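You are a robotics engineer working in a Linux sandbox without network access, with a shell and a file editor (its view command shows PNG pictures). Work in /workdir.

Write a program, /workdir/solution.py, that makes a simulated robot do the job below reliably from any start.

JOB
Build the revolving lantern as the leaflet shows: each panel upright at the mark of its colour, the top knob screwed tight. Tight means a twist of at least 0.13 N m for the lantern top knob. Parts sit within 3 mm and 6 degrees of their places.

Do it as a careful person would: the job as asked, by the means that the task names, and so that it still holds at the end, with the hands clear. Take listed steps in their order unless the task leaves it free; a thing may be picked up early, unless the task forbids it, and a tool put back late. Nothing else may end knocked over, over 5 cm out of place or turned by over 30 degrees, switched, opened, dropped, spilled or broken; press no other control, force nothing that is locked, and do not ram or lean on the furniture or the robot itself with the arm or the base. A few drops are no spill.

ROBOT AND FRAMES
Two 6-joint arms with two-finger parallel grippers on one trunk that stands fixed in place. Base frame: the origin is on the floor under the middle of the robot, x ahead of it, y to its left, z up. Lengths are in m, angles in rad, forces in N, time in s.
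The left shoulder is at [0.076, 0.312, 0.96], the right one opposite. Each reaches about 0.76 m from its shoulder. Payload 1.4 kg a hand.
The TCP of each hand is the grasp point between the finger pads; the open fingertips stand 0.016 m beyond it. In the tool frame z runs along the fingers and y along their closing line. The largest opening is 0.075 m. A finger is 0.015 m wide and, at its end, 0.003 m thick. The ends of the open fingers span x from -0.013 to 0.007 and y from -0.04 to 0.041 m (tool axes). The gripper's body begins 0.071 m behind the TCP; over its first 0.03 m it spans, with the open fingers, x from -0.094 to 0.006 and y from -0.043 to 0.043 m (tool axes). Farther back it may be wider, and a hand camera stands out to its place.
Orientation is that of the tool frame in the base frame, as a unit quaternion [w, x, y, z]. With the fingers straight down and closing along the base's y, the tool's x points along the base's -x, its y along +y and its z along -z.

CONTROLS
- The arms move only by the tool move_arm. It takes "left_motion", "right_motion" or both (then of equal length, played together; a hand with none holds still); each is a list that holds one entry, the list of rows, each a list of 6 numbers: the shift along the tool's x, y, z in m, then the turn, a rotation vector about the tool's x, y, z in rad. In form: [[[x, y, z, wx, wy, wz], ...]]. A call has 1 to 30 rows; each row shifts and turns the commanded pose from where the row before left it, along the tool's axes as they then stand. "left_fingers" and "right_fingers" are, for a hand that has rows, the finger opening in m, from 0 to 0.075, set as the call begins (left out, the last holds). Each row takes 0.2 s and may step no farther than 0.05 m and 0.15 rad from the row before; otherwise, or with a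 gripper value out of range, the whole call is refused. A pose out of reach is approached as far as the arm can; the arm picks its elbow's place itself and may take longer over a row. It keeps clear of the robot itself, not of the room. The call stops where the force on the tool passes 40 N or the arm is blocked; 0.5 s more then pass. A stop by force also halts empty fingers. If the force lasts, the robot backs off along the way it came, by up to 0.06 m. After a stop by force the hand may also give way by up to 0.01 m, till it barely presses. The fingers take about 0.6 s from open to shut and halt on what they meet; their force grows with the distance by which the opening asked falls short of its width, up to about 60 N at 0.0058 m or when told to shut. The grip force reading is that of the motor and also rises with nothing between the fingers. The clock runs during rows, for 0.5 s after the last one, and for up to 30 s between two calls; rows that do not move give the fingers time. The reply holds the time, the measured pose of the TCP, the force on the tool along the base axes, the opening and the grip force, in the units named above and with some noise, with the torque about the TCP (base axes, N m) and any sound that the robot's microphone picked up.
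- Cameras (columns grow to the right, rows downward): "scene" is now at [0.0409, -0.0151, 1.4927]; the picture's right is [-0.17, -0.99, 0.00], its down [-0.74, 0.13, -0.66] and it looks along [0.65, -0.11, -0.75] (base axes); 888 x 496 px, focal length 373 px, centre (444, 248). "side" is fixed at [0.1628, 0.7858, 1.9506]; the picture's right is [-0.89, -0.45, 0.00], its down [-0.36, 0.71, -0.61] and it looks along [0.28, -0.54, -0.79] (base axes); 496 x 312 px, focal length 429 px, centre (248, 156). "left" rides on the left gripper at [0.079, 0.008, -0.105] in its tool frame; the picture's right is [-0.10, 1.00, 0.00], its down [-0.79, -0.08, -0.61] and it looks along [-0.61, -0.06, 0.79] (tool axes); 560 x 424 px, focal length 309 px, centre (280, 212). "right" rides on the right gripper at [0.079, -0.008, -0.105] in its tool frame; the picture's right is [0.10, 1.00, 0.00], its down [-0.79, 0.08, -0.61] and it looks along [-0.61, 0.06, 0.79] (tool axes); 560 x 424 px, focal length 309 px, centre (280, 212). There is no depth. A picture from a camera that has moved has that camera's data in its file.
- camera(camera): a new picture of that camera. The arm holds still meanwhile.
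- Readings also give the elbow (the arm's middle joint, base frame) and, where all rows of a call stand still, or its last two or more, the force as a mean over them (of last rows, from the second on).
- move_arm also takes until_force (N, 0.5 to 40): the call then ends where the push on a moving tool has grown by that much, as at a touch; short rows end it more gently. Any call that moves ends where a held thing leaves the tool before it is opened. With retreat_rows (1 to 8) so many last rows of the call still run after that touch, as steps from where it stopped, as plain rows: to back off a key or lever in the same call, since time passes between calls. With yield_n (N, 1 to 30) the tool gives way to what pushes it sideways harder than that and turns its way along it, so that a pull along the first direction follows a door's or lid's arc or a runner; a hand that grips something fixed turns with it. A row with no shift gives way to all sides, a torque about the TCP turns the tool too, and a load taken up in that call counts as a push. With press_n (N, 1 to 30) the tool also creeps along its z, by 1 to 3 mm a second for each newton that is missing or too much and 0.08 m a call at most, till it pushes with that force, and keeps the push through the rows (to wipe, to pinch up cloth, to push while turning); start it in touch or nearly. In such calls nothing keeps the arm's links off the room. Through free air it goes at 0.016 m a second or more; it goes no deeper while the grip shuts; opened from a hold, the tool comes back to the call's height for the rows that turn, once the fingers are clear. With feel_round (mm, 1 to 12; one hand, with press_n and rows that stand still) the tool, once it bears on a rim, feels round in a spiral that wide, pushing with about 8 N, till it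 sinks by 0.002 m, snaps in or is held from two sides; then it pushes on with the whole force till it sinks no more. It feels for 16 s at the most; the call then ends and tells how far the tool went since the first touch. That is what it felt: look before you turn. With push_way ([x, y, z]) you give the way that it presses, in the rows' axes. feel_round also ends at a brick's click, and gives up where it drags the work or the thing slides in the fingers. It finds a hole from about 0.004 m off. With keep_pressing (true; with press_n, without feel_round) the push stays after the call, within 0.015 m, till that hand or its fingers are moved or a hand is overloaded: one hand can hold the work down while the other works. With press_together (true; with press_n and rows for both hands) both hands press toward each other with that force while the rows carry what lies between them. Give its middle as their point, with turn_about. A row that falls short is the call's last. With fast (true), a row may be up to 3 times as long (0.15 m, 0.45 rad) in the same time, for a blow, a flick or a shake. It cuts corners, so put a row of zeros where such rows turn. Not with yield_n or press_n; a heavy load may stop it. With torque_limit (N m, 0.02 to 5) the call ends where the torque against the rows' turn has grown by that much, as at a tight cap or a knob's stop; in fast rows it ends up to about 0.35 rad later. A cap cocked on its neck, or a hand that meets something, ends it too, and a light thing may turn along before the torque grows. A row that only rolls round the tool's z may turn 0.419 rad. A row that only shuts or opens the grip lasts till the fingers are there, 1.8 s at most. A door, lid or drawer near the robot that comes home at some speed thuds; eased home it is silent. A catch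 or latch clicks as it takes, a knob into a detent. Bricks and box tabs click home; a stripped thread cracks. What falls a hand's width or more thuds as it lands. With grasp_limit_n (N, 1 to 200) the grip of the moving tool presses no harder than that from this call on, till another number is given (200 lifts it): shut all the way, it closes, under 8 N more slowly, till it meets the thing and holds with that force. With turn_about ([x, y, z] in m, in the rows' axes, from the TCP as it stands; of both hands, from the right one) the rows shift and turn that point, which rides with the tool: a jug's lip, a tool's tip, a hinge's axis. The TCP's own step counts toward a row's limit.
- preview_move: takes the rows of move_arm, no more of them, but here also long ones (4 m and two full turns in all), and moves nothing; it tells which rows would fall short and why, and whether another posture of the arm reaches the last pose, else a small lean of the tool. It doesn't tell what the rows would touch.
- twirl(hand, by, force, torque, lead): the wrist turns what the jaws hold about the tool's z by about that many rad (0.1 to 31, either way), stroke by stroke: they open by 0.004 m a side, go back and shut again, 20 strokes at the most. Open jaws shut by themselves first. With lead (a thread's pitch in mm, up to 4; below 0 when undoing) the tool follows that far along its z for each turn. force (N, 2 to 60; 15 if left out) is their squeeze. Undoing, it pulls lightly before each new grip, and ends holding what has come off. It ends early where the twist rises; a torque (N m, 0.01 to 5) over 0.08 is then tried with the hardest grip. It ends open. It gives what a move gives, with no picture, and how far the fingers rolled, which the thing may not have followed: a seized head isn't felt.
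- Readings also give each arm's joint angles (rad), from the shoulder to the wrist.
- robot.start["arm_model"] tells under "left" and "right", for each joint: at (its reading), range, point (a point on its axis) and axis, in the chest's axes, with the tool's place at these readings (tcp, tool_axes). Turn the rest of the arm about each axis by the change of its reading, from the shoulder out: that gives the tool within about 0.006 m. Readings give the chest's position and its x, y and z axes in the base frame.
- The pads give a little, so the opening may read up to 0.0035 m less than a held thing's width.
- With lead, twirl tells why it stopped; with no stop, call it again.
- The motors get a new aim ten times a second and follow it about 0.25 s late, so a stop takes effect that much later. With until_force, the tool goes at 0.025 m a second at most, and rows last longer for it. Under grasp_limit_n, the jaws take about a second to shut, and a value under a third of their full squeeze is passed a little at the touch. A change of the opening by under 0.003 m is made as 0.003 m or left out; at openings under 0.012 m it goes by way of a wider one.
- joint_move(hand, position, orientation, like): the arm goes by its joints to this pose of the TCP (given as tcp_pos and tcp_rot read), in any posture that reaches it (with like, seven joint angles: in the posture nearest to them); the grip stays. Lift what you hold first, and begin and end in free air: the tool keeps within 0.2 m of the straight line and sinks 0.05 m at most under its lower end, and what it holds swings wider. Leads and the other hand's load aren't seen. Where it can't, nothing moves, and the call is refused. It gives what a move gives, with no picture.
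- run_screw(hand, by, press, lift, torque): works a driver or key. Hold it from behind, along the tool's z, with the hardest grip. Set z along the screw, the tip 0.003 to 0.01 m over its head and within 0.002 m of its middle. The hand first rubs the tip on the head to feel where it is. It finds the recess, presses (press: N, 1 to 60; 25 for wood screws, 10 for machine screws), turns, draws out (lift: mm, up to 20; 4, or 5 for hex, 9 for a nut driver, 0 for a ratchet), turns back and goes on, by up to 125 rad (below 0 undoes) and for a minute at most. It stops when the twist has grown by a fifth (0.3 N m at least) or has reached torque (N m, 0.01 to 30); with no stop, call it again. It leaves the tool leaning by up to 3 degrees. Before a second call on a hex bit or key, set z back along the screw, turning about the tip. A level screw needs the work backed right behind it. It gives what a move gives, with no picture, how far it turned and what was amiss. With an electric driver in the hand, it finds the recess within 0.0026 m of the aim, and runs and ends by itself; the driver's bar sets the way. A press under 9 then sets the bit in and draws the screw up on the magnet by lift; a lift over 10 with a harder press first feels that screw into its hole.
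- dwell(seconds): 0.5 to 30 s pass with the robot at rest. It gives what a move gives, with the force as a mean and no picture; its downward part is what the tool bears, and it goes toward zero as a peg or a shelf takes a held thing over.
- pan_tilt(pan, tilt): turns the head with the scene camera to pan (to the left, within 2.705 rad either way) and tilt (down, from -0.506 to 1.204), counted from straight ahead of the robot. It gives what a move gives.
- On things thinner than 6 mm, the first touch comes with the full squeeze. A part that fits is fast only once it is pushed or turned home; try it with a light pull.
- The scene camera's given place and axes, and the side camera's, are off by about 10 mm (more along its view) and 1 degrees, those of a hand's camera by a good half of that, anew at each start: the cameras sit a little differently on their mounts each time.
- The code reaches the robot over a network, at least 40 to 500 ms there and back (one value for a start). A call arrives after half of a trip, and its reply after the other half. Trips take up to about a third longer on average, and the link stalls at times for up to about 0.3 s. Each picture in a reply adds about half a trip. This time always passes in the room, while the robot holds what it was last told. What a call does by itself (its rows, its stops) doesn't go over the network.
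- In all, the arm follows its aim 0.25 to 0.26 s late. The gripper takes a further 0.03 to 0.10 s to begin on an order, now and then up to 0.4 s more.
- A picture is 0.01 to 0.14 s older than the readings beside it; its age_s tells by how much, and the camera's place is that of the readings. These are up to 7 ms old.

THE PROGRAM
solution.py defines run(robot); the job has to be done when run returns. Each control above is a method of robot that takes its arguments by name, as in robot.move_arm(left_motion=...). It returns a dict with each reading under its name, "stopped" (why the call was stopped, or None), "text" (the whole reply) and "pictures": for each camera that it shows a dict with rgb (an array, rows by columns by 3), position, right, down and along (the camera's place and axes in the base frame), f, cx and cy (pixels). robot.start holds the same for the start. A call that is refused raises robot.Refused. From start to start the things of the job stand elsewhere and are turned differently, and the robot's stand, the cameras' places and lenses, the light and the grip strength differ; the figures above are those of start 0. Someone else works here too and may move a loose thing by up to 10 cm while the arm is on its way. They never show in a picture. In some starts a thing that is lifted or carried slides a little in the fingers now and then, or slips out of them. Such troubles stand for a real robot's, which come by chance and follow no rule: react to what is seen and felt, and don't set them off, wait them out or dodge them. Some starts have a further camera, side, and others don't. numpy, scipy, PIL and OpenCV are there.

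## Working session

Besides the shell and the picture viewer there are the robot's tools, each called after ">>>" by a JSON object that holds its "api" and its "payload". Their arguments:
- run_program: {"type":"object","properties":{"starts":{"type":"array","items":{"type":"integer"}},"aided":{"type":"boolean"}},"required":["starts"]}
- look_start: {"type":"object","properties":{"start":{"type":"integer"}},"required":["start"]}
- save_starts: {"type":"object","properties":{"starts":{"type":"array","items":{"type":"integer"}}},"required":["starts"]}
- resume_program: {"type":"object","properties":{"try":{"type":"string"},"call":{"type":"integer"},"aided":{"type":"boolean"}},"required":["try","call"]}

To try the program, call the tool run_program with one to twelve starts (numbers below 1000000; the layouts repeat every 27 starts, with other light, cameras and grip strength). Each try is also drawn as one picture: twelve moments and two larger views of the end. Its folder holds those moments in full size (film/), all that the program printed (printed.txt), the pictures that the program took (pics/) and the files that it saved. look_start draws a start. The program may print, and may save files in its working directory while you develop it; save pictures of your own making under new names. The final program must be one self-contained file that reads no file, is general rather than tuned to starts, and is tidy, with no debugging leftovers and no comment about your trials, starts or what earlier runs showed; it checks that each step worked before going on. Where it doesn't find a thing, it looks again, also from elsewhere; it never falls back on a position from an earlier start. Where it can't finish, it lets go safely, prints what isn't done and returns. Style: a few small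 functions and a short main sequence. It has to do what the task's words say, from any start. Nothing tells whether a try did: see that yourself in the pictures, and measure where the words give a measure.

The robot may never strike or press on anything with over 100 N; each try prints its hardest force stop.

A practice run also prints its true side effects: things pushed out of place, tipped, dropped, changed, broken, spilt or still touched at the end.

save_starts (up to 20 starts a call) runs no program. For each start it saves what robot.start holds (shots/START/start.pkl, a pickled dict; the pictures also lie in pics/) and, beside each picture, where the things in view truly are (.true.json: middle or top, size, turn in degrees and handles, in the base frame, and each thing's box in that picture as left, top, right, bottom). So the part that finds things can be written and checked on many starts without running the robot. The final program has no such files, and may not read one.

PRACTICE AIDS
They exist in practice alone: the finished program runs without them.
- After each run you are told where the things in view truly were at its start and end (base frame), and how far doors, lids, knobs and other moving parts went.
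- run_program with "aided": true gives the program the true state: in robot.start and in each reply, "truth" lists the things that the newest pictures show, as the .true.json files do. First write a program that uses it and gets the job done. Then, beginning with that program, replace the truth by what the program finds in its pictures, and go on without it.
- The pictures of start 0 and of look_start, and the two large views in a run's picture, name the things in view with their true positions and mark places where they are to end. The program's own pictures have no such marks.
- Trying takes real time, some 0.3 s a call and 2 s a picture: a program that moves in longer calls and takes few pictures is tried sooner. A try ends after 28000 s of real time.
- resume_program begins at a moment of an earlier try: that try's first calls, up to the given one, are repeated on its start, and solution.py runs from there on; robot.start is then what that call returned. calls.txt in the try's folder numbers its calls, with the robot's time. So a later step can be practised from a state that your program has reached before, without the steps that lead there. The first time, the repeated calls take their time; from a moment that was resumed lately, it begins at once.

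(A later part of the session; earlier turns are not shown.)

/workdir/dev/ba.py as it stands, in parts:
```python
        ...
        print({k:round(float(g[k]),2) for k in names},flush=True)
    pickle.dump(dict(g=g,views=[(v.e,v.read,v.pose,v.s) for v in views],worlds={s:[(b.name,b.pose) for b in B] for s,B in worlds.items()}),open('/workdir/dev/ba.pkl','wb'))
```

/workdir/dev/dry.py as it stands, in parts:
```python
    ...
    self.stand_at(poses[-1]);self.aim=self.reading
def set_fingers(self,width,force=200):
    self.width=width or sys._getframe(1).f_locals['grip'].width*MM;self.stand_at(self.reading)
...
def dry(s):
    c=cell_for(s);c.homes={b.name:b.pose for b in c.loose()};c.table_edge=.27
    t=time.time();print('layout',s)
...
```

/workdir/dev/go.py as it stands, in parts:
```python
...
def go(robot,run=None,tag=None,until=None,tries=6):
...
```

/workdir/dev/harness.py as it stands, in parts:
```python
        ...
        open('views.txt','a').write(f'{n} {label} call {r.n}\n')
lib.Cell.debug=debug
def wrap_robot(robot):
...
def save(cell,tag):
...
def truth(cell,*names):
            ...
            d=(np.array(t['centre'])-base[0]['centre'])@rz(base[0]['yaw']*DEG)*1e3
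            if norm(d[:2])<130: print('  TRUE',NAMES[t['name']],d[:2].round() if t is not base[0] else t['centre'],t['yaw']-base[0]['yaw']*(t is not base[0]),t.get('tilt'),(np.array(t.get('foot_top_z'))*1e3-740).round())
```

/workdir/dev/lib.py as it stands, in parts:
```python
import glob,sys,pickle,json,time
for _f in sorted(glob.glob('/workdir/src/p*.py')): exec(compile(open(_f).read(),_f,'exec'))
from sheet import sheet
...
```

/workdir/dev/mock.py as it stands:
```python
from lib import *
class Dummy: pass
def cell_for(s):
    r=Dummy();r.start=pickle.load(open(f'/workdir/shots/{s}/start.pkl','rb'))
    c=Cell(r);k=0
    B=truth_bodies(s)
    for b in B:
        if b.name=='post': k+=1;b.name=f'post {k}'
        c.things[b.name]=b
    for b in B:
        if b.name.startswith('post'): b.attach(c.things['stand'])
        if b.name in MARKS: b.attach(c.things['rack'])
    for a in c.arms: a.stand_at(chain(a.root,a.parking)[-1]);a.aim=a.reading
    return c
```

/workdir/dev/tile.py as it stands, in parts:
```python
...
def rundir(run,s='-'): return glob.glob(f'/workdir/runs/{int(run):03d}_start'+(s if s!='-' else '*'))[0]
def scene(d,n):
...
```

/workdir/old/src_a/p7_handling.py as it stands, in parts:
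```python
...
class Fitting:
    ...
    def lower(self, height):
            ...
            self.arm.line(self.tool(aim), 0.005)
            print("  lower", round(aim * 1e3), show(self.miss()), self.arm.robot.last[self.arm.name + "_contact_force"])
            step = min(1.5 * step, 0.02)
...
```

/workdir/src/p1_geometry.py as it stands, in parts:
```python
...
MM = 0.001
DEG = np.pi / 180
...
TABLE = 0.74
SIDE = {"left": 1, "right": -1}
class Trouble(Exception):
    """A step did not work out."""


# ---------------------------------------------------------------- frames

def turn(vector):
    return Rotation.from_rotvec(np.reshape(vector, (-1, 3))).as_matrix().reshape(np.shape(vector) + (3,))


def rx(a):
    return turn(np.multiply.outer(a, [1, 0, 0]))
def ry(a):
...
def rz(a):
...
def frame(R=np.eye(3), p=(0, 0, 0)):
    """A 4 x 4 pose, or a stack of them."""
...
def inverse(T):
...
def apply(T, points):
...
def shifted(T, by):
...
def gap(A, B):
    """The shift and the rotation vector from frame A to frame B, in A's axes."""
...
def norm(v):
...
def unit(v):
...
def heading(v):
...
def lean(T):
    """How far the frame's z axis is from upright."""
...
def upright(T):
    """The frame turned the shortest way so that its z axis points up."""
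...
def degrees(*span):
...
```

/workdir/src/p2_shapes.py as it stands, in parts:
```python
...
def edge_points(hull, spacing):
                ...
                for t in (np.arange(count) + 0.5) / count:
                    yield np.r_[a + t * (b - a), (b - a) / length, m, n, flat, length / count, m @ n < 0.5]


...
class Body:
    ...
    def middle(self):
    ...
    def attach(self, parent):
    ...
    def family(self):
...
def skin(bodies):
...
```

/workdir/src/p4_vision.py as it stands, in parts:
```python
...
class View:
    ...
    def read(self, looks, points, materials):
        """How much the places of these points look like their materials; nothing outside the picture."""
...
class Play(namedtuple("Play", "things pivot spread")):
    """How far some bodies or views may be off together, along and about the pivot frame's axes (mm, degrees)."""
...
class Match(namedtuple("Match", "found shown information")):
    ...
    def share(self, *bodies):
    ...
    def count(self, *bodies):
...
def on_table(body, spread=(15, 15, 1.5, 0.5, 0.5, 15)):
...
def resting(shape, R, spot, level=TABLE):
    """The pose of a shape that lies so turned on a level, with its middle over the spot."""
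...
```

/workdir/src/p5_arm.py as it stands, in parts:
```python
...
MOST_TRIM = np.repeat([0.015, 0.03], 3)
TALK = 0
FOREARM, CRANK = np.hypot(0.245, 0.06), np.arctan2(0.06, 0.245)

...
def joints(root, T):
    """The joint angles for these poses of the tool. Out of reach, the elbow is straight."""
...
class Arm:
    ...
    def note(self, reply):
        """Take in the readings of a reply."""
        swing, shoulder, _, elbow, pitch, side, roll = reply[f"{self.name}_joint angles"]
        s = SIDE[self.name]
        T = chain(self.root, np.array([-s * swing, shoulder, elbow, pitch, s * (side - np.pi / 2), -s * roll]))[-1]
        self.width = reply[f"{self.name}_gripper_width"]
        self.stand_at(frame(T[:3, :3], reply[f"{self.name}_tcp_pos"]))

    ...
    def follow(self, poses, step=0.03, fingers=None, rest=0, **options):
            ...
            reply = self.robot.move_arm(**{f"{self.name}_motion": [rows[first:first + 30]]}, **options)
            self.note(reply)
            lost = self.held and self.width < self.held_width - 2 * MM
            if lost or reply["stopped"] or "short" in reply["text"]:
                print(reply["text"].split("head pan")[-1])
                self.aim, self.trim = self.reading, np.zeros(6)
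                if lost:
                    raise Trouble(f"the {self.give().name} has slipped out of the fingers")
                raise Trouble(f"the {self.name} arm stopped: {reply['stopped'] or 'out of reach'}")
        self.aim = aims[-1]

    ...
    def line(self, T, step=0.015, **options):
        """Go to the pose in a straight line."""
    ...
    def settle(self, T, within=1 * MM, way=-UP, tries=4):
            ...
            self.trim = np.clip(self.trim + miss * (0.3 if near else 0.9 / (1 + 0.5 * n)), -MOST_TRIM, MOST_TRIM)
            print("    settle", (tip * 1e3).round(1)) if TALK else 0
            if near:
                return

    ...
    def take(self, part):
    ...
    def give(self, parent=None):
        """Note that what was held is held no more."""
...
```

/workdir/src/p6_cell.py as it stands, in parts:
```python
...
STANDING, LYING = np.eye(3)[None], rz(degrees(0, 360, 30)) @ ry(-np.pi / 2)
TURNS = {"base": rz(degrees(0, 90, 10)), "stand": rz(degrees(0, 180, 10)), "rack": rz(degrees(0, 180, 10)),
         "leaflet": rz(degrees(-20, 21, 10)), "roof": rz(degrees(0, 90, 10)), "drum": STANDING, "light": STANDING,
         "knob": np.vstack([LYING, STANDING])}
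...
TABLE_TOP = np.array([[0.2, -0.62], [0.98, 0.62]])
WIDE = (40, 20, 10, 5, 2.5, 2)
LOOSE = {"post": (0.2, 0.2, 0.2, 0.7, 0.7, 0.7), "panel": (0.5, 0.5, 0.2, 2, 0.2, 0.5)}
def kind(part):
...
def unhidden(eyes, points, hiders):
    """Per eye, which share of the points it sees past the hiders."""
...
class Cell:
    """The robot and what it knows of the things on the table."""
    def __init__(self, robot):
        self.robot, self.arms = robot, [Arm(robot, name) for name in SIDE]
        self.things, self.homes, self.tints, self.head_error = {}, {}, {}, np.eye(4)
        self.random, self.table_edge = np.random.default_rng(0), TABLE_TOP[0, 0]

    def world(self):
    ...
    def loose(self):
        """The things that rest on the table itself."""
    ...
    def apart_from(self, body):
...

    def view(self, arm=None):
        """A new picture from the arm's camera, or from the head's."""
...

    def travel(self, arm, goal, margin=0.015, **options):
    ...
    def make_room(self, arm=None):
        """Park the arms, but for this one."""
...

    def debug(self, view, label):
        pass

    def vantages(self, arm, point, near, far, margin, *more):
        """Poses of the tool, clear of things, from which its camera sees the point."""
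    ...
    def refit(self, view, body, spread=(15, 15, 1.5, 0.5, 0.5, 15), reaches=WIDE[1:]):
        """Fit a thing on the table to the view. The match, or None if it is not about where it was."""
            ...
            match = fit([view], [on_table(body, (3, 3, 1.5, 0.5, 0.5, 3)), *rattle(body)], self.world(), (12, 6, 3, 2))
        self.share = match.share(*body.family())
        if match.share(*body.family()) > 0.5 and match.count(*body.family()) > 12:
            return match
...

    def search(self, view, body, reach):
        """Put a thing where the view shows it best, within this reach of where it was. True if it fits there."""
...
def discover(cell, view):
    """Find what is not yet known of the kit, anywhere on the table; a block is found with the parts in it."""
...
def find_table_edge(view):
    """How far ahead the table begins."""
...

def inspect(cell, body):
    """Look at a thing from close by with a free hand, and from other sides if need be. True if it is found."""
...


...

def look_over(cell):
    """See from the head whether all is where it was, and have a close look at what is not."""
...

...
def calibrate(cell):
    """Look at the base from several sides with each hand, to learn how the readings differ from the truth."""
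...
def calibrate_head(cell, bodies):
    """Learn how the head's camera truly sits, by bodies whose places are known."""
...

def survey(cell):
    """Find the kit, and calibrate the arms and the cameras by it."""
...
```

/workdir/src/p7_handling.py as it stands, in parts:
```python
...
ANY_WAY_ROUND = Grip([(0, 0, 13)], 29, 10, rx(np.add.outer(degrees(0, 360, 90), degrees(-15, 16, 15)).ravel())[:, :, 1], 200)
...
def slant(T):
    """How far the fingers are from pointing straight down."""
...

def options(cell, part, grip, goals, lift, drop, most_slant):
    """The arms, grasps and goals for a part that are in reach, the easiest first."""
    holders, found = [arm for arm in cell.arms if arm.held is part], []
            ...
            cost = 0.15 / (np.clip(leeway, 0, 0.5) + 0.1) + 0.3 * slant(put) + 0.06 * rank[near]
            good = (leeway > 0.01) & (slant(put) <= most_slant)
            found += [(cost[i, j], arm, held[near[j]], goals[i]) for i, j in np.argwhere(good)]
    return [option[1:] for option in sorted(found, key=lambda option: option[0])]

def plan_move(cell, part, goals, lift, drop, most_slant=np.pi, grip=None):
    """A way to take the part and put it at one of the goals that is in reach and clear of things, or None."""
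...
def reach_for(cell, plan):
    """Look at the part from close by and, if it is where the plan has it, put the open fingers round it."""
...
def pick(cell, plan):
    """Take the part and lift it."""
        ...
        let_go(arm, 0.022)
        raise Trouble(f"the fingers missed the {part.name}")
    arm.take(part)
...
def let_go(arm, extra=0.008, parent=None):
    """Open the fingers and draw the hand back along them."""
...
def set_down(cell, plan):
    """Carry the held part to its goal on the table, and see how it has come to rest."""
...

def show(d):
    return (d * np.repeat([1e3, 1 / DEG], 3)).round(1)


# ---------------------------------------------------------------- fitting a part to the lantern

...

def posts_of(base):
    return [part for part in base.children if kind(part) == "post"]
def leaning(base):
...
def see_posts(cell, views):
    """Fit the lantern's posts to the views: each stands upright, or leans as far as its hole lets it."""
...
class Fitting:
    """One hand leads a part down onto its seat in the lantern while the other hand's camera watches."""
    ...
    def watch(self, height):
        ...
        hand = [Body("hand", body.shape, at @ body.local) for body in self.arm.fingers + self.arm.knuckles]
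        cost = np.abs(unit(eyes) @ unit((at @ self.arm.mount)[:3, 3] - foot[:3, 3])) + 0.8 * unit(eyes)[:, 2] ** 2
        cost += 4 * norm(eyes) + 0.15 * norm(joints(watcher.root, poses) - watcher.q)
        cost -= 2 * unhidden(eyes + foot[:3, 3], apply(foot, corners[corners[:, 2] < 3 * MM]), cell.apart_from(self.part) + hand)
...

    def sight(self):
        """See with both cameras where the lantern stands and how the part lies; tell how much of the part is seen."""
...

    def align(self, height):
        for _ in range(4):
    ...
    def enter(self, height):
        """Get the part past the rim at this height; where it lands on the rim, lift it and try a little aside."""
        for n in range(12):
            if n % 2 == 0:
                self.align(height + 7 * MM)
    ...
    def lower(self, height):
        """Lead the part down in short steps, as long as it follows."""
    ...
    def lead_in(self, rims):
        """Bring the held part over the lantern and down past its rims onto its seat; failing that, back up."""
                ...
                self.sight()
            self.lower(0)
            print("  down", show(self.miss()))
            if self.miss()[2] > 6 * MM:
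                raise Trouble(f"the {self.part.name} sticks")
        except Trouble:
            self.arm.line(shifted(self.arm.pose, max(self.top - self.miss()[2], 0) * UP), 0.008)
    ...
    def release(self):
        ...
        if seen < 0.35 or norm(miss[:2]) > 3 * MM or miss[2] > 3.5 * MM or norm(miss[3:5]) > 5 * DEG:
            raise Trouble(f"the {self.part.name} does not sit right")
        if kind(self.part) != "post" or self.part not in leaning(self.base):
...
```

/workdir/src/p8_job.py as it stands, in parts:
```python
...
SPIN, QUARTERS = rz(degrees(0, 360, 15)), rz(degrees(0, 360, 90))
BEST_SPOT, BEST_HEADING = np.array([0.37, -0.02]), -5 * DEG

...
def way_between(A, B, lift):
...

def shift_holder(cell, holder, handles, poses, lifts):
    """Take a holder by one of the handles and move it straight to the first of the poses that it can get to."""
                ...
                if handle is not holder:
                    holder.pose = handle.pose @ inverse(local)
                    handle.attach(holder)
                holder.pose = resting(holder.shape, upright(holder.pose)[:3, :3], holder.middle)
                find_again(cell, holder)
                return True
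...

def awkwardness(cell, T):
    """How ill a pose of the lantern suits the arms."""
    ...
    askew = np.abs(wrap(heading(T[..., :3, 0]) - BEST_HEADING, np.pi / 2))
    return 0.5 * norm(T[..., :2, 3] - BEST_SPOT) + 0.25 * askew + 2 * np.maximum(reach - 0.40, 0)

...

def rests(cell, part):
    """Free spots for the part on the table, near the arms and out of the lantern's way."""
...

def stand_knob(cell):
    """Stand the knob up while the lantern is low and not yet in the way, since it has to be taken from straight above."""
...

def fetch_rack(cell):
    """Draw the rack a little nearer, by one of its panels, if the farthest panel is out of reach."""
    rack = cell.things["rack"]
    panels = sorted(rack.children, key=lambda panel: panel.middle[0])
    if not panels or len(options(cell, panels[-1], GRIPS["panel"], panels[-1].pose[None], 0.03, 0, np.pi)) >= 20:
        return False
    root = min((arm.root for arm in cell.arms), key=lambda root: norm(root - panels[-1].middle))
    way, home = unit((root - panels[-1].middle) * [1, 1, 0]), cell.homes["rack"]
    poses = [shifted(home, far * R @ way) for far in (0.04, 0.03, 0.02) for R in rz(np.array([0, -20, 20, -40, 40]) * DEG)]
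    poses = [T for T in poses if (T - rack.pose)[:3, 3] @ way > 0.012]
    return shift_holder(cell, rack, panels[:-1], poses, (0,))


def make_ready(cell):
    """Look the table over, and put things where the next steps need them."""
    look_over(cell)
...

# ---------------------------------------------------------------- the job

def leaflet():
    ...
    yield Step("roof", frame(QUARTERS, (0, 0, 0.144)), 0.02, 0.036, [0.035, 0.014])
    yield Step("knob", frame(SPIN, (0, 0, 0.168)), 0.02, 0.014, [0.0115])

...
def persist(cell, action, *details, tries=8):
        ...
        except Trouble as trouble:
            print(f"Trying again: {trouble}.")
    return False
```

```bash
cd /workdir; cp -r src old/src_b; python3 - <<'E'
def sub(p,*pairs):
    s=open(p).read()
    for a,b in pairs:
        assert a in s,(p,a)
        s=s.replace(a,b)
    open(p,'w').write(s)
def between(p,a,b,new):
    s=open(p).read();i=s.index(a);j=s.index(b,i) if b else len(s)
    open(p,'w').write(s[:i]+new+s[j:])

sub('src/p2_shapes.py',("m @ n < 0.5]","m @ n < 0.7]"))
sub('src/p5_arm.py',("TALK = 0\n",""),('''            print("    settle", (tip * 1e3).round(1)) if TALK else 0\n''',""),
 ('''                print(reply["text"].split("head pan")[-1])\n''','''                print(reply["text"].split("head pan")[-1])  # dev\n'''),
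 ("        self.note(reply)\n\n\n\n    def take","        self.note(reply)\n\n    def take"),
 ('''                if lost:
                    raise Trouble(f"the {self.give().name} has slipped out of the fingers")
''','''                if lost:
                    raise Lost(self.give(), "has slipped out of the fingers")
'''))
sub('src/p1_geometry.py',('''    """A step did not work out."""
''','''    """A step did not work out."""


class Lost(Trouble):
    """A part is not where it should be, and has to be looked for."""

    def __init__(self, part, what):
        super().__init__(f"the {part.name} {what}")
        self.part = part
'''))
p='src/p6_cell.py'
sub(p,('''        self.things, self.homes, self.tints, self.head_error = {}, {}, {}, np.eye(4)
''','''        self.things, self.homes, self.lost, self.tints, self.head_error = {}, {}, [], {}, np.eye(4)
'''),
('''    def debug(self, view, label):
        pass

''',''),
('''        self.share = match.share(*body.family())
        if match.share(*body.family()) > 0.5 and''','''        self.share = match.share(*body.family())  # dev
        if match.share(*body.family()) > (0.3 if body.name == "knob" else 0.5) and'''),
('''    def view(self, arm=None):''','''    def nearest_arm(self, body):
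        return min(self.arms, key=lambda arm: norm(arm.root - body.middle))

    def view(self, arm=None):'''))
between(p,"def inspect(cell, body):","def look_over(cell):",'''def close_views(cell, body, elevation=0.8):
    """Pictures of a thing from close by, taken with a free hand, each from another side."""
    arms = sorted((arm for arm in cell.arms if not arm.held), key=lambda arm: norm(arm.root - body.middle))
    for attempt, arm in enumerate([arms[0], arms[0], arms[-1]]):
        cell.make_room(arm)
        poses = cell.vantages(arm, body.middle, 0.22 + 0.04 * attempt, 0.36 + 0.06 * attempt, 0.04)
        if len(poses):
            eyes = (poses @ arm.mount)[:, :3, 3]
            cost = np.abs(unit(eyes - body.middle)[:, 2] - elevation) + norm(eyes - body.middle)
            cost += (-0.1 if attempt else 0.1) * norm(joints(arm.root, poses) - arm.q)
            cost -= 3 * unhidden(eyes, apply(body.pose, body.shape.corners[::3]), cell.apart_from(body))
            cell.travel(arm, poses[cost.argmin()], 0.03, fingers=0.075, rest=1)
            yield cell.view(arm)


def wide_views(cell):
    """Pictures of the whole table: from the head, and then from each free hand, high up."""
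    cell.make_room()
    yield cell.view()
    for arm, y in itertools.product(cell.arms, (0.3, -0.05)):
        poses = cell.vantages(arm, np.array([0.52, y * SIDE[arm.name], TABLE]), 0.4, 0.55, 0.05)
        poses = poses[poses[:, 2, 3] > TABLE + 0.23]
        if len(poses) and not arm.held:
            cell.make_room(arm)
            cell.travel(arm, poses[(poses @ arm.mount)[:, 2, 2].argmin()], 0.04, fingers=0.075, rest=1)
            yield cell.view(arm)


def inspect(cell, body):
    """Find a thing round where it was, from close by. True if it is found."""
    for view in close_views(cell, body):
        before = body.pose
        found = cell.search(view, body, 0.12) and cell.refit(view, body) or cell.refit(view, body)
        print(" inspect", body.name, bool(found), round(cell.share, 2), show(gap(before, body.pose)))  # dev
        debug(cell, view, f"inspect {body.name}")  # dev
        if found:
            return True
        body.pose = before
    return False


def find_again(cell, body):
    """Find a thing that may have moved: round where it was, else anywhere on the table."""
    if not (inspect(cell, body) or any(cell.search(view, body, 1.5) and inspect(cell, body) for view in wide_views(cell))):
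        raise Trouble(f"the {body.name} is nowhere to be seen")


''')
between(p,"def survey(cell):",None,'''def discover_all(cell, names):
    """Look the table over, from more and more places, till these things are found."""
    for view in wide_views(cell):
        discover(cell, view)
        debug(cell, view, "survey")  # dev
        if names <= cell.things.keys():
            return
    raise Trouble(f"not to be seen: {', '.join(names - cell.things.keys())}")


def survey(cell):
    """Find the kit, and calibrate the arms and the cameras by it."""
    cell.things = {}
    discover_all(cell, {"base"})
    calibrate(cell)
    calibrate_head(cell, [cell.things["base"]])
    cell.things = {"base": cell.things["base"]}
    discover_all(cell, TURNS.keys() - {"leaflet"})
    for body in cell.loose()[1:]:
        find_again(cell, body)
    cell.homes = {body: (body.parent, body.local) for body in cell.things.values()}
    view = calibrate_head(cell, [body for body in cell.things.values() if body.name != "leaflet"])
    cell.table_edge = find_table_edge(view)


''')
import re
for f in ('src/p6_cell.py','src/p7_handling.py','src/p8_job.py'):
    L=open(f).read().split('\n');out=[]
    for l in L:
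        l=re.sub(r'(self\.cell|cell)\.debug\(',r'debug(\1, ',l)
        if re.match(r'\s*(print\(|debug\()',l) and not l.endswith('# dev') and 'Trying again' not in l: l+='  # dev'
        out.append(l)
    open(f,'w').write('\n'.join(out))

p='src/p7_handling.py'
sub(p,('''def show(d):
    return (d * np.repeat([1e3, 1 / DEG], 3)).round(1)


''',''),
("goals, lift, drop, most_slant):","goals, lift, drop, suits=None):"),
("            good = (leeway > 0.01) & (slant(put) <= most_slant)\n","            good = (leeway > 0.01) & (suits(arm, put) if suits else True)\n"),
("lift, drop, most_slant=np.pi, grip=None):","lift, drop, suits=None, grip=None):"),
("goals, lift, drop, most_slant)\n","goals, lift, drop, suits)\n"),
('''        raise Trouble(f"the fingers missed the {part.name}")''','''        raise Lost(part, "was not between the fingers")'''),
('''            raise Trouble(f"the {self.part.name} does not sit right")''','''            raise Lost(self.part, "does not sit right")'''),
('''        cost = np.abs(unit(eyes) @ unit((at @ self.arm.mount)[:3, 3] - foot[:3, 3])) + 0.8 * unit(eyes)[:, 2] ** 2
''','''        apart = heading(eyes) - heading((at @ self.arm.mount)[:3, 3] - foot[:3, 3])
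        cost = (3 if kind(self.part) == "panel" else 1.2) * np.cos(apart) ** 2 + 0.8 * unit(eyes)[:, 2] ** 2
'''),
("        for n in range(12):\n            if n % 2 == 0:","        for n in range(8):\n            if n % 2 == 0:"),
('''            self.lower(0)
''','''            self.lower(0)
            if self.miss()[2] > 4 * MM:
                self.sight()
                self.lower(0)
'''))
between(p,"    def sight(self):","    def align(self",'''    def fit_views(self, views):
        """Fit the lantern and the part to both views, from other guesses too if the first fits ill."""
        things, tries = [self.base, self.part, views[1]], []
        first = [thing.pose for thing in things]
        for reaches, swing in (NEAR, 0), (WIDE, 0), (NEAR, 6), (NEAR, -6):
            put_at(things, first)
            pivot = self.arm.pose if self.arm.held else self.part.pose
            self.part.pose = pivot @ frame(ry(swing * DEG)) @ inverse(pivot) @ self.part.pose
            plays = [Play([self.base, views[1]], frame(p=self.base.middle), (6, 6, 3, 0.5, 0.5, 1)),
                     on_table(self.base, (2, 2, 0.5, 0.2, 0.2, 1.5)),
                     Play([self.part], pivot, (3, 1, 3, 2, 3, 2) if self.arm.held else (2, 2, 4, 2, 2, 2))]
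            match = fit(views, plays, self.cell.world(), reaches)
            score = match.share(self.part) + match.share(*self.base.family()) - 0.04 * bool(tries)
            tries.append((score, match, [thing.pose for thing in things]))
            if match.share(self.part) > 0.82 and match.share(*self.base.family()) > 0.65:
                break
        _, match, poses = max(tries, key=lambda item: item[0])
        put_at(things, poses)
        return match

    def sight(self):
        """See with both cameras where the lantern stands and how the part lies; tell how much of the part is seen."""
        views = [self.cell.view(self.arm), self.cell.view(self.watcher)]
        views[1].pose = self.watching
        before = self.part.local, self.base.pose  # dev
        match = self.fit_views(views)
        self.watching = views[1].pose
        see_posts(self.cell, views)
        print("  sight", round(match.share(*self.base.family()), 2), round(match.share(self.part), 2), "slid", show(gap(inverse(before[0]), inverse(self.part.local))), "base", show(gap(before[1], self.base.pose))[:3], "miss", show(self.miss()), [float(round(lean(b.local) / DEG, 1)) for b in leaning(self.base)])  # dev
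        debug(self.cell, views, f"sight {self.part.name}")  # dev
        if match.share(*self.base.family()) < 0.4:
            raise Trouble("the lantern is not where it was")
        if self.arm.held and leaning(self.base):
            raise Trouble("a post leans")
        return match.share(self.part)

''')
sub(p,('''def posts_of(base):''','''def put_at(things, poses):
    for thing, pose in zip(things, poses):
        thing.pose = pose


def posts_of(base):'''))
sub('src/p6_cell.py',("WIDE = (40, 20, 10, 5, 2.5, 2)","WIDE, NEAR = (40, 20, 10, 5, 2.5, 2), (14, 7, 3.5, 2, 2)"))

p='src/p8_job.py'
sub(p,("np.array([0.37, -0.02])","np.array([0.36, -0.02])"),("2 * np.maximum(reach - 0.40, 0)","3 * np.maximum(reach - 0.385, 0)"),
("0.03, 0, np.pi))","0.03, 0))"),('cell.homes["rack"]','cell.homes[rack][1]'),
('''    root = min((arm.root for arm in cell.arms), key=lambda root: norm(root - panels[-1].middle))
    way, home = unit((root - panels[-1].middle) * [1, 1, 0]), ''','''    way, home = unit((cell.nearest_arm(panels[-1]).root - panels[-1].middle) * [1, 1, 0]), '''))
between(p,"def rests(","def stand_knob(",'''def rests(cell, part, arm):
    """Free spots for the part on the table, near the arm and out of the lantern's way."""
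    spots = np.mgrid[0.3:0.54:0.03, -0.5:0.51:0.04].reshape(2, -1).T
    spots = spots[np.minimum(norm(spots - cell.things["base"].middle[:2]), norm(spots - BEST_SPOT)) > 0.18]
    spots = spots[np.abs(norm(spots - arm.root[:2]) - 0.36) < 0.1]
    room = cKDTree(skin(cell.apart_from(part))[:, :2]).query(spots)[0]
    spots = spots[np.argsort(0.1 * norm(spots - BEST_SPOT) - np.minimum(room, 0.12))]
    free = free_poses(cell, part, [resting(part.shape, np.eye(3), spot) for spot in spots], 0.025)
    return [T[:2, 3] for T in itertools.islice(free, 14)]


def regrasp(cell, part):
    """Put a part down where it is easier to take: standing if it can be stood up, else with its top toward the robot."""
    ways = [(rz(degrees(-90, 91, 15)) @ ry(-np.pi / 2), None)]
    if kind(part) in ("light", "drum", "roof", "knob"):
        ways[:0] = (SPIN[::2], None), (SPIN[::2] @ ry(-20 * DEG), None)
    if kind(part) == "knob":
        ways += (ways[-1][0], ANY_WAY_ROUND), (LYING, None), (LYING, ANY_WAY_ROUND)
    spot = cell.things["base"].middle[:2] if norm(cell.things["base"].middle[:2] - BEST_SPOT) < 0.12 else BEST_SPOT
    areas = [rests(cell, part, arm) for arm in sorted(cell.arms, key=lambda arm: norm(arm.root[:2] - spot))]
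    for (turns, grip), spots in itertools.product(ways, areas):
        goals = np.array([resting(part.shape, R, spot) for spot in spots for R in turns])
        plan = plan_move(cell, part, goals, 0.02, 0.025, grip=grip)
        if plan:
            print("regrasp", part.name, plan.arm.name, round(slant(part.pose @ plan.grasp) / DEG), round(slant(plan.goal @ plan.grasp) / DEG), "lean", round(lean(plan.goal) / DEG), plan.goal[:2, 3].round(2), bool(grip))  # dev
            if not plan.arm.held:
                pick(cell, plan)
            set_down(cell, plan)
            return True
    return False


''')
between(p,"def make_ready(","# ---------------------------------------------------------------- the job",'''def shows_in(cell, part, holder, local, spread):
    """Whether a close look shows the part about at this place in a holder; if so, it is noted to be there."""
    part.attach(holder)
    for view in itertools.islice(close_views(cell, part, 0.6), 2):
        part.local = local
        fit([view], [Play([part], part.pose, spread)], cell.world(), NEAR) if cell.refit(view, holder) else None
        match = fit([view], [Play([part], part.pose, spread)], cell.world(), (3, 2))
        print(" shows in", part.name, holder.name, round(match.share(part), 2), round(match.count(part)), show(gap(local, part.local)))  # dev
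        debug(cell, view, f"shows in {part.name}")  # dev
        if match.share(part) > 0.55 and match.count(part) > 12:
            return True
    return False


def recover(cell, step):
    """Find a lost part: in the lantern, in the block that it came from, or somewhere on the table."""
    part, base = cell.things[step.name], cell.things["base"]
    last, (holder, home) = part.pose, cell.homes[part]
    seat = min(step.seats, key=lambda T: norm(gap(base.pose @ T, last)[3:]))
    if norm((base.pose @ seat - last)[:2, 3]) < 0.03 and shows_in(cell, part, base, seat, (1, 1, 8, 2, 2, 2)):
        return
    if holder and shows_in(cell, part, holder, home, (1, 1, 4, 2, 2, 2)):
        return
    part.attach(None)
    part.pose = resting(part.shape, last[:3, :3], apply(last, part.shape.middle))
    find_again(cell, part)


def make_ready(cell):
    """Look the table over, and put things where the next steps need them."""
    for step in leaflet():
        if cell.things[step.name] in cell.lost:
            recover(cell, step)
            cell.lost.remove(cell.things[step.name])
    look_over(cell)
    straighten_posts(cell)
    for _ in range(6):
        if any(arm.held for arm in cell.arms) or not (fetch_rack(cell) or stand_knob(cell) or place_lantern(cell)):
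            return


''')
between(p,'    yield Step("knob"',None,'''    yield Step("knob", frame(SPIN, (0, 0, 0.174)), 0.02, 0.008, [0.0055])


def sits(cell, step):
    """Whether the step's part is known to sit on its seat."""
    part = cell.things[step.name]
    miss = gap(min(step.seats, key=lambda T: norm(gap(T, part.local)[3:])), part.local)
    return part.parent is cell.things["base"] and norm(miss[:3]) < 3 * MM and norm(miss[3:5]) < 4 * DEG


def for_twirling(cell):
    """The test whether poses of an arm's tool suit the screwing: it needs the nearer arm, straight from above."""
    return lambda arm, poses: (slant(poses) < 2 * DEG) & (arm is cell.nearest_arm(cell.things["base"]))


def try_step(cell, step):
    part, base = cell.things[step.name], cell.things["base"]
    make_ready(cell)
    if sits(cell, step):
        return True
    lift = step.clear + 0.01 if part.parent is base else step.lift
    suits = for_twirling(cell) if step.name == "knob" else None
    plan = plan_move(cell, part, base.pose @ step.seats, lift, step.clear + 0.02, suits)
    if not plan:
        if not regrasp(cell, part):
            raise Trouble(f"the {part.name} is out of reach")
        return False
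    if not plan.arm.held:
        pick(cell, plan)
    fitting = Fitting(cell, plan)
    fitting.lead_in(step.rims)
    fitting.release()
    return True


def persist(cell, action, *details, tries=8):
    """Repeat an action till it tells that it is done, as long as there are tries left."""
    for _ in range(tries):
        try:
            if action(cell, *details) is not False:
                return True
        except Trouble as trouble:
            print(f"Trying again: {trouble}.")
            if isinstance(trouble, Lost):
                cell.lost.append(trouble.part)
    return False
''')
sub('dev/lib.py',("for _f in sorted(","def debug(*a): pass\ndef show(d): return (d*np.repeat([1e3,1/DEG],3)).round(1)\nfor _f in sorted("))
sub('dev/harness.py',("lib.Cell.debug=debug","lib.debug=debug"))
sub('dev/dry.py',("c.homes={b.name:b.pose for b in c.loose()}","c.homes={b:(b.parent,b.local) for b in c.things.values()}"))
E
grep -n "homes" src/*.py; sed -n '/def calibrate_head/,/return view/p' src/p6_cell.py
```

```text
src/p6_cell.py:32:        self.things, self.homes, self.lost, self.tints, self.head_error = {}, {}, [], {}, np.eye(4)
src/p6_cell.py:339:    cell.homes = {body: (body.parent, body.local) for body in cell.things.values()}
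src/p8_job.py:131:    way, home = unit((cell.nearest_arm(panels[-1]).root - panels[-1].middle) * [1, 1, 0]), cell.homes[rack][1]
src/p8_job.py:154:    last, (holder, home) = part.pose, cell.homes[part]
def calibrate_head(cell, bodies):
    """Learn how the head's camera truly sits, by bodies whose places are known."""
    cell.make_room()
    view = cell.view()
    before = view.pose
    for _ in range(2):
        fit([view], [Play([view], view.pose, (10, 10, 15, 1, 1, 1))], cell.world(), WIDE[1:], fixed=bodies)
    cell.head_error = view.pose @ inverse(before) @ cell.head_error
    print("head", show(gap(before, view.pose)))  # dev
    return view
```

```bash
cd /workdir; cat > dev/ed.py <<'E'
def sub(p,*pairs):
    s=open(p).read()
    for a,b in pairs:
        assert a in s,(p,a)
        s=s.replace(a,b)
    open(p,'w').write(s)
def between(p,a,b,new):
    s=open(p).read();i=s.index(a);j=s.index(b,i) if b else len(s)
    open(p,'w').write(s[:i]+new+s[j:])
P={int(f[5]):f for f in sorted(__import__('glob').glob('src/p*.py'))}
E
python3 - <<'E'
import sys;sys.path.insert(0,'dev')
from ed import *
between(P[8],"def shift_holder(","def awkwardness(",'''def carry_holder(cell, holder, plan):
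    """Take a holder by the plan's part, move it straight to the goal and see where it has got to."""
    arm, handle, local = plan.arm, plan.part, inverse(holder.pose) @ plan.part.pose
    level = (plan.goal @ plan.grasp)[2, 3] - 0.003
    try:
        pick(cell, plan)
        arm.line(shifted(plan.goal @ plan.grasp, plan.lift * UP), 0.01)
    finally:
        if arm.held:
            arm.line(shifted(arm.pose, (level - arm.pose[2, 3]) * UP), 0.005, rest=1)
            let_go(arm, 0.02)
        holder.pose = handle.pose @ inverse(local)
        if handle is not holder:
            handle.attach(holder)
        holder.pose = resting(holder.shape, upright(holder.pose)[:3, :3], holder.middle)
    find_again(cell, holder)


def shift_holder(cell, holder, handles, poses, lifts):
    """Move a holder, by one of the handles, to the first of the poses that it can get to. False if there is none."""
    for pose in itertools.islice(free_poses(cell, holder, poses, 0.012), 40):
        ways = {lift: way_between(holder.pose, pose, lift)[1:] for lift in lifts}
        lifts_free = [lift for lift, way in ways.items() if len(list(free_poses(cell, holder, way, 0.006))) == len(way)]
        for lift, handle in itertools.product(lifts_free[:1], handles):
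            plan = plan_move(cell, handle, (pose @ inverse(holder.pose) @ handle.pose)[None], lift, lift)
            if plan:
                print("shift", holder.name, "by", handle.name, show(gap(holder.pose, pose)), lift)  # dev
                carry_holder(cell, holder, plan)
                return True
    return False


''')
between(P[8],"def fetch_rack(","def shows_in(",'''def fetch_rack(cell):
    """Draw the rack a little nearer, by one of its panels, if the farthest panel is out of reach."""
    rack = cell.things["rack"]
    panels, before = sorted(rack.children, key=lambda panel: panel.middle[0]), rack.pose
    if not panels or len(options(cell, panels[-1], GRIPS["panel"], panels[-1].pose[None], 0.03, 0)) >= 20:
        return False
    way = unit((cell.nearest_arm(panels[-1]).root - panels[-1].middle) * [1, 1, 0])
    poses = [shifted(before, far * R @ way) for far in np.arange(0.04 - cell.rack_drawn, 0.009, -0.01)
             for R in rz(np.array([0, -20, 20, -40, 40]) * DEG)]
    moved = shift_holder(cell, rack, panels[:-1], poses, (0,))
    cell.rack_drawn += norm((rack.pose - before)[:2, 3])
    return moved


''')
sub(P[6],("self.random, self.table_edge = np.random.default_rng(0), TABLE_TOP[0, 0]","self.random, self.table_edge, self.rack_drawn = np.random.default_rng(0), TABLE_TOP[0, 0], 0"))
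sub(P[8],('''        fit([view], [Play([part], part.pose, spread)], cell.world(), NEAR) if cell.refit(view, holder) else None
        match = fit([view], [Play([part], part.pose, spread)], cell.world(), (3, 2))
''','''        cell.refit(view, holder)
        match = fit([view], [Play([part], part.pose, spread)], cell.world(), NEAR)
'''),('''        holder.pose = handle.pose @ inverse(local)
        if handle is not holder:
            handle.attach(holder)
''','''        if handle is not holder and not handle.parent:
            holder.pose = handle.pose @ inverse(local)
            handle.attach(holder)
'''))
E
cat > solution.py <<'E'
import sys;sys.path.insert(0,'/workdir/dev')
from go import *
def run(robot):
    c=go(robot,tries=5)
    if not c: return
    robot=c.robot;s=int(os.getcwd().split('start')[-1])
    base,knob=c.things['base'],c.things['knob']
    def get(c):
        c.plan=plan_move(c,knob,knob.pose[None],0,0,for_twirling(c));reach_for(c,c.plan)
    if not persist(c,get,tries=3): return
    arm=c.plan.arm;n=arm.name;save(c,'round')
    def tell(r,tag):
        arm.note(r);print(tag,r['time_s'],show(gap(base.pose,arm.pose))[:3],'roll',r[n+'_joint angles'][-1],'F',r[n+'_contact_force'],'T',r[n+'_ft_torque'],'w',r[n+'_gripper_width'],r[n+'_finger_force'],'|',r['text'].split('head pan')[-1].split('\n',1)[-1].replace('\n','; '))
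    def look():
        debug(c,c.view(arm),'twirled');truth(c,'base','knob')
        return [t['foot_top_z'][0] for t in robot.truth if 'knob' in t['name']][0]
    def roll(a,rows=1,**o): return robot.move_arm(**{n+'_motion':[[[0,0,0,0,0,a]]*rows+[[0]*6]*2]},**o)
    z0=look()
    for i in range(8):
        r=robot.twirl(hand=n,by=9,force=(15,25)[s%2],torque=0.2,lead=1);tell(r,'twirl');z=look()
        if r['stopped']: break
        if i==0 and z>z0-.0005:
            tell(robot.move_arm(**{n+'_motion':[[[0]*6]],n+'_fingers':0.0},grasp_limit_n=200),'shut')
            tell(roll(-.1,8),'back');tell(roll(.1,16,press_n=5),'pressed');look()
    save(c,'twirled')
    tell(robot.move_arm(**{n+'_motion':[[[0]*6]*3],n+'_fingers':0.04},grasp_limit_n=200),'open')
    if s%2==0:
        tell(roll(-.05),'free');tell(roll(-.05),'free');tell(roll(.05),'free');tell(roll(.05),'free')
    tell(robot.move_arm(**{n+'_motion':[[[0]*6]*5],n+'_fingers':0.0},grasp_limit_n=200),'shut')
    if s%2==0:
        for i in range(10): tell(roll(-.025),'undo')
        look()
    for i in range(22):
        tell(roll(.025),'more')
        if i%7==6: look()
    for i in range(8): tell(roll(.025,press_n=15,keep_pressing=True),'more pressed')
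    look()
    tell(robot.move_arm(**{n+'_motion':[[[0]*6]*3],n+'_fingers':0.04}),'open')
    robot.move_arm(**{n+'_motion':[[[0,0,-.02,0,0,0]]*2]});look()
E
export OMP_NUM_THREADS=1 OPENBLAS_NUM_THREADS=1; cd dev; (python3 dry.py '[6,17,18]' > /tmp/d0.txt 2>&1 &  python3 dry.py '[8,9,4]' > /tmp/d1.txt 2>&1; wait); cat /tmp/d0.txt /tmp/d1.txt
```

```text
layout 6
   regrasp knob right 40 40 lean 90 [0.33 0.16] True
   regrasp knob left 35 35 lean 20 [0.36 0.18] False
   shift base by base [116.   32.1  -0.2   0.    0.  -11. ] 0.01
   lantern [ 0.34 -0.04] -5
   regrasp knob right 20 20 lean 0 [ 0.36 -0.5 ] False
    30 s
layout 17
   shift rack by yellow [-11.1 -38.4   0.    0.    0.    0. ] 0
   regrasp knob right 5 5 lean 90 [ 0.33 -0.24] False
   regrasp knob right 35 35 lean 20 [ 0.42 -0.22] False
   shift base by base [  48.2 -150.7   -0.2    0.     0.    16. ] 0.01
   lantern [ 0.34 -0.04] -5
    27 s
layout 18
   regrasp knob right 30 30 lean 90 [ 0.37 -0.45] True
   regrasp knob right 35 35 lean 20 [ 0.36 -0.49] False
   regrasp light right 20 20 lean 0 [ 0.45 -0.18] False
   shift base by base [ 12.1 238.7  -0.2   0.    0.  -29. ] 0.01
   lantern [0.35 0.05] -5
   regrasp knob right 0 0 lean 0 [ 0.33 -0.42] False
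   regrasp knob right 0 0 lean 0 [ 0.33 -0.42] False
   regrasp knob right 0 0 lean 0 [ 0.33 -0.42] False
   FAILED knob [ 0.33  -0.42   0.756]
    30 s
layout 8
   regrasp knob right 20 50 lean 20 [ 0.36 -0.46] False
   shift base by base [-82.2 140.8  -0.2   0.    0.  -13. ] 0.01
   lantern [ 0.34 -0.04] -5
    23 s
layout 9
   regrasp knob right 35 35 lean 90 [ 0.34 -0.51] True
   regrasp knob right 35 35 lean 20 [ 0.33 -0.21] False
   shift base by base [ 20.4 139.9  -0.2   0.    0.    4. ] 0.01
   lantern [ 0.36 -0.07] -5
    30 s
layout 4
   regrasp knob right 20 50 lean 20 [ 0.36 -0.46] False
   shift base by base [  77.4 -245.7   -0.2    0.     0.   -30. ] 0.01
   lantern [ 0.34 -0.04] -5
    31 s
```

```bash
cd /workdir; python3 - <<'E'
import sys;sys.path.insert(0,'dev')
from ed import *
sub(P[8],('''    suits = for_twirling(cell) if step.name == "knob" else None
''',''),("step.clear + 0.02, suits)","step.clear + 0.02)"))
E
python3 - <<'E'
import sys;sys.path.insert(0,'/workdir/dev')
from tile import *
# quick check of the new two-view fit on saved pictures
d=rundir(27)
for n in (249,253,257,193,298):
    k,v,c=scene(d,n);k2,v2,_=scene(d,n+1)
    base=c.things['base'];part=c.things[k['label'].split()[2]];arm=min(c.arms,key=lambda a:norm(a.pose[:3,3]-part.middle));arm.take(part)
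    seat=min((base.pose@s for s in [st for st in leaflet() if st.name==part.name][0].seats),key=lambda T:norm(gap(T,part.pose)[3:]))
    f=Fitting(c,Plan(arm,part,None,None,seat,0,0));P=part.pose
    for sw in (0,7,-7):
        part.pose=arm.pose@frame(ry(sw*DEG))@inverse(arm.pose)@P;t=time.time()
        m=f.fit_views([v,v2]);print(n,sw,show(f.miss()),round(m.share(part),2),round(m.share(*base.family()),2),round(time.time()-t,1))
E
```

```text
249 0 [-12.7  12.1 160.9  -0.3   2.9   1. ] 0.89 0.88 0.8
249 7 [-12.7  12.1 160.9  -0.3   2.9   1. ] 0.89 0.88 0.8
249 -7 [-12.7  12.1 160.9  -0.3   2.9   1. ] 0.89 0.88 0.8
253 0 [ -1.7  -1.  139.4   0.1   0.2   0. ] 0.84 0.86 0.8
253 7 [ -1.7  -1.1 139.4   0.    0.2  -0. ] 0.84 0.86 0.8
253 -7 [ -1.7  -1.  139.4   0.1   0.2   0. ] 0.84 0.86 0.8
257 0 [ -2.6  -1.9 125.3  -0.5   0.5  -0.2] 0.85 0.84 0.8
257 7 [ -2.6  -1.9 125.2  -0.5   0.5  -0.2] 0.85 0.84 0.8
257 -7 [ -2.6  -1.9 125.3  -0.5   0.5  -0.2] 0.85 0.84 0.8
193 0 [ -0.5  -0.8 141.5   0.2  -0.3  -0.3] 0.61 0.87 4.4
193 7 [ -0.7  -0.8 140.8   0.1   0.1  -0.3] 0.59 0.87 4.4
193 -7 [ -0.5  -0.8 141.9   0.2  -0.5  -0.3] 0.59 0.87 4.2
298 0 [ 0.9  0.3 12.6  0.1 -0.3 -0. ] 0.77 0.87 6.0
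298 7 [ 0.8  0.2 12.5 -0.4  0.2 -0.1] 0.72 0.87 6.2
298 -7 [ 1.4  0.7 12.6  1.9 -3.4  0.3] 0.82 0.87 6.4
```

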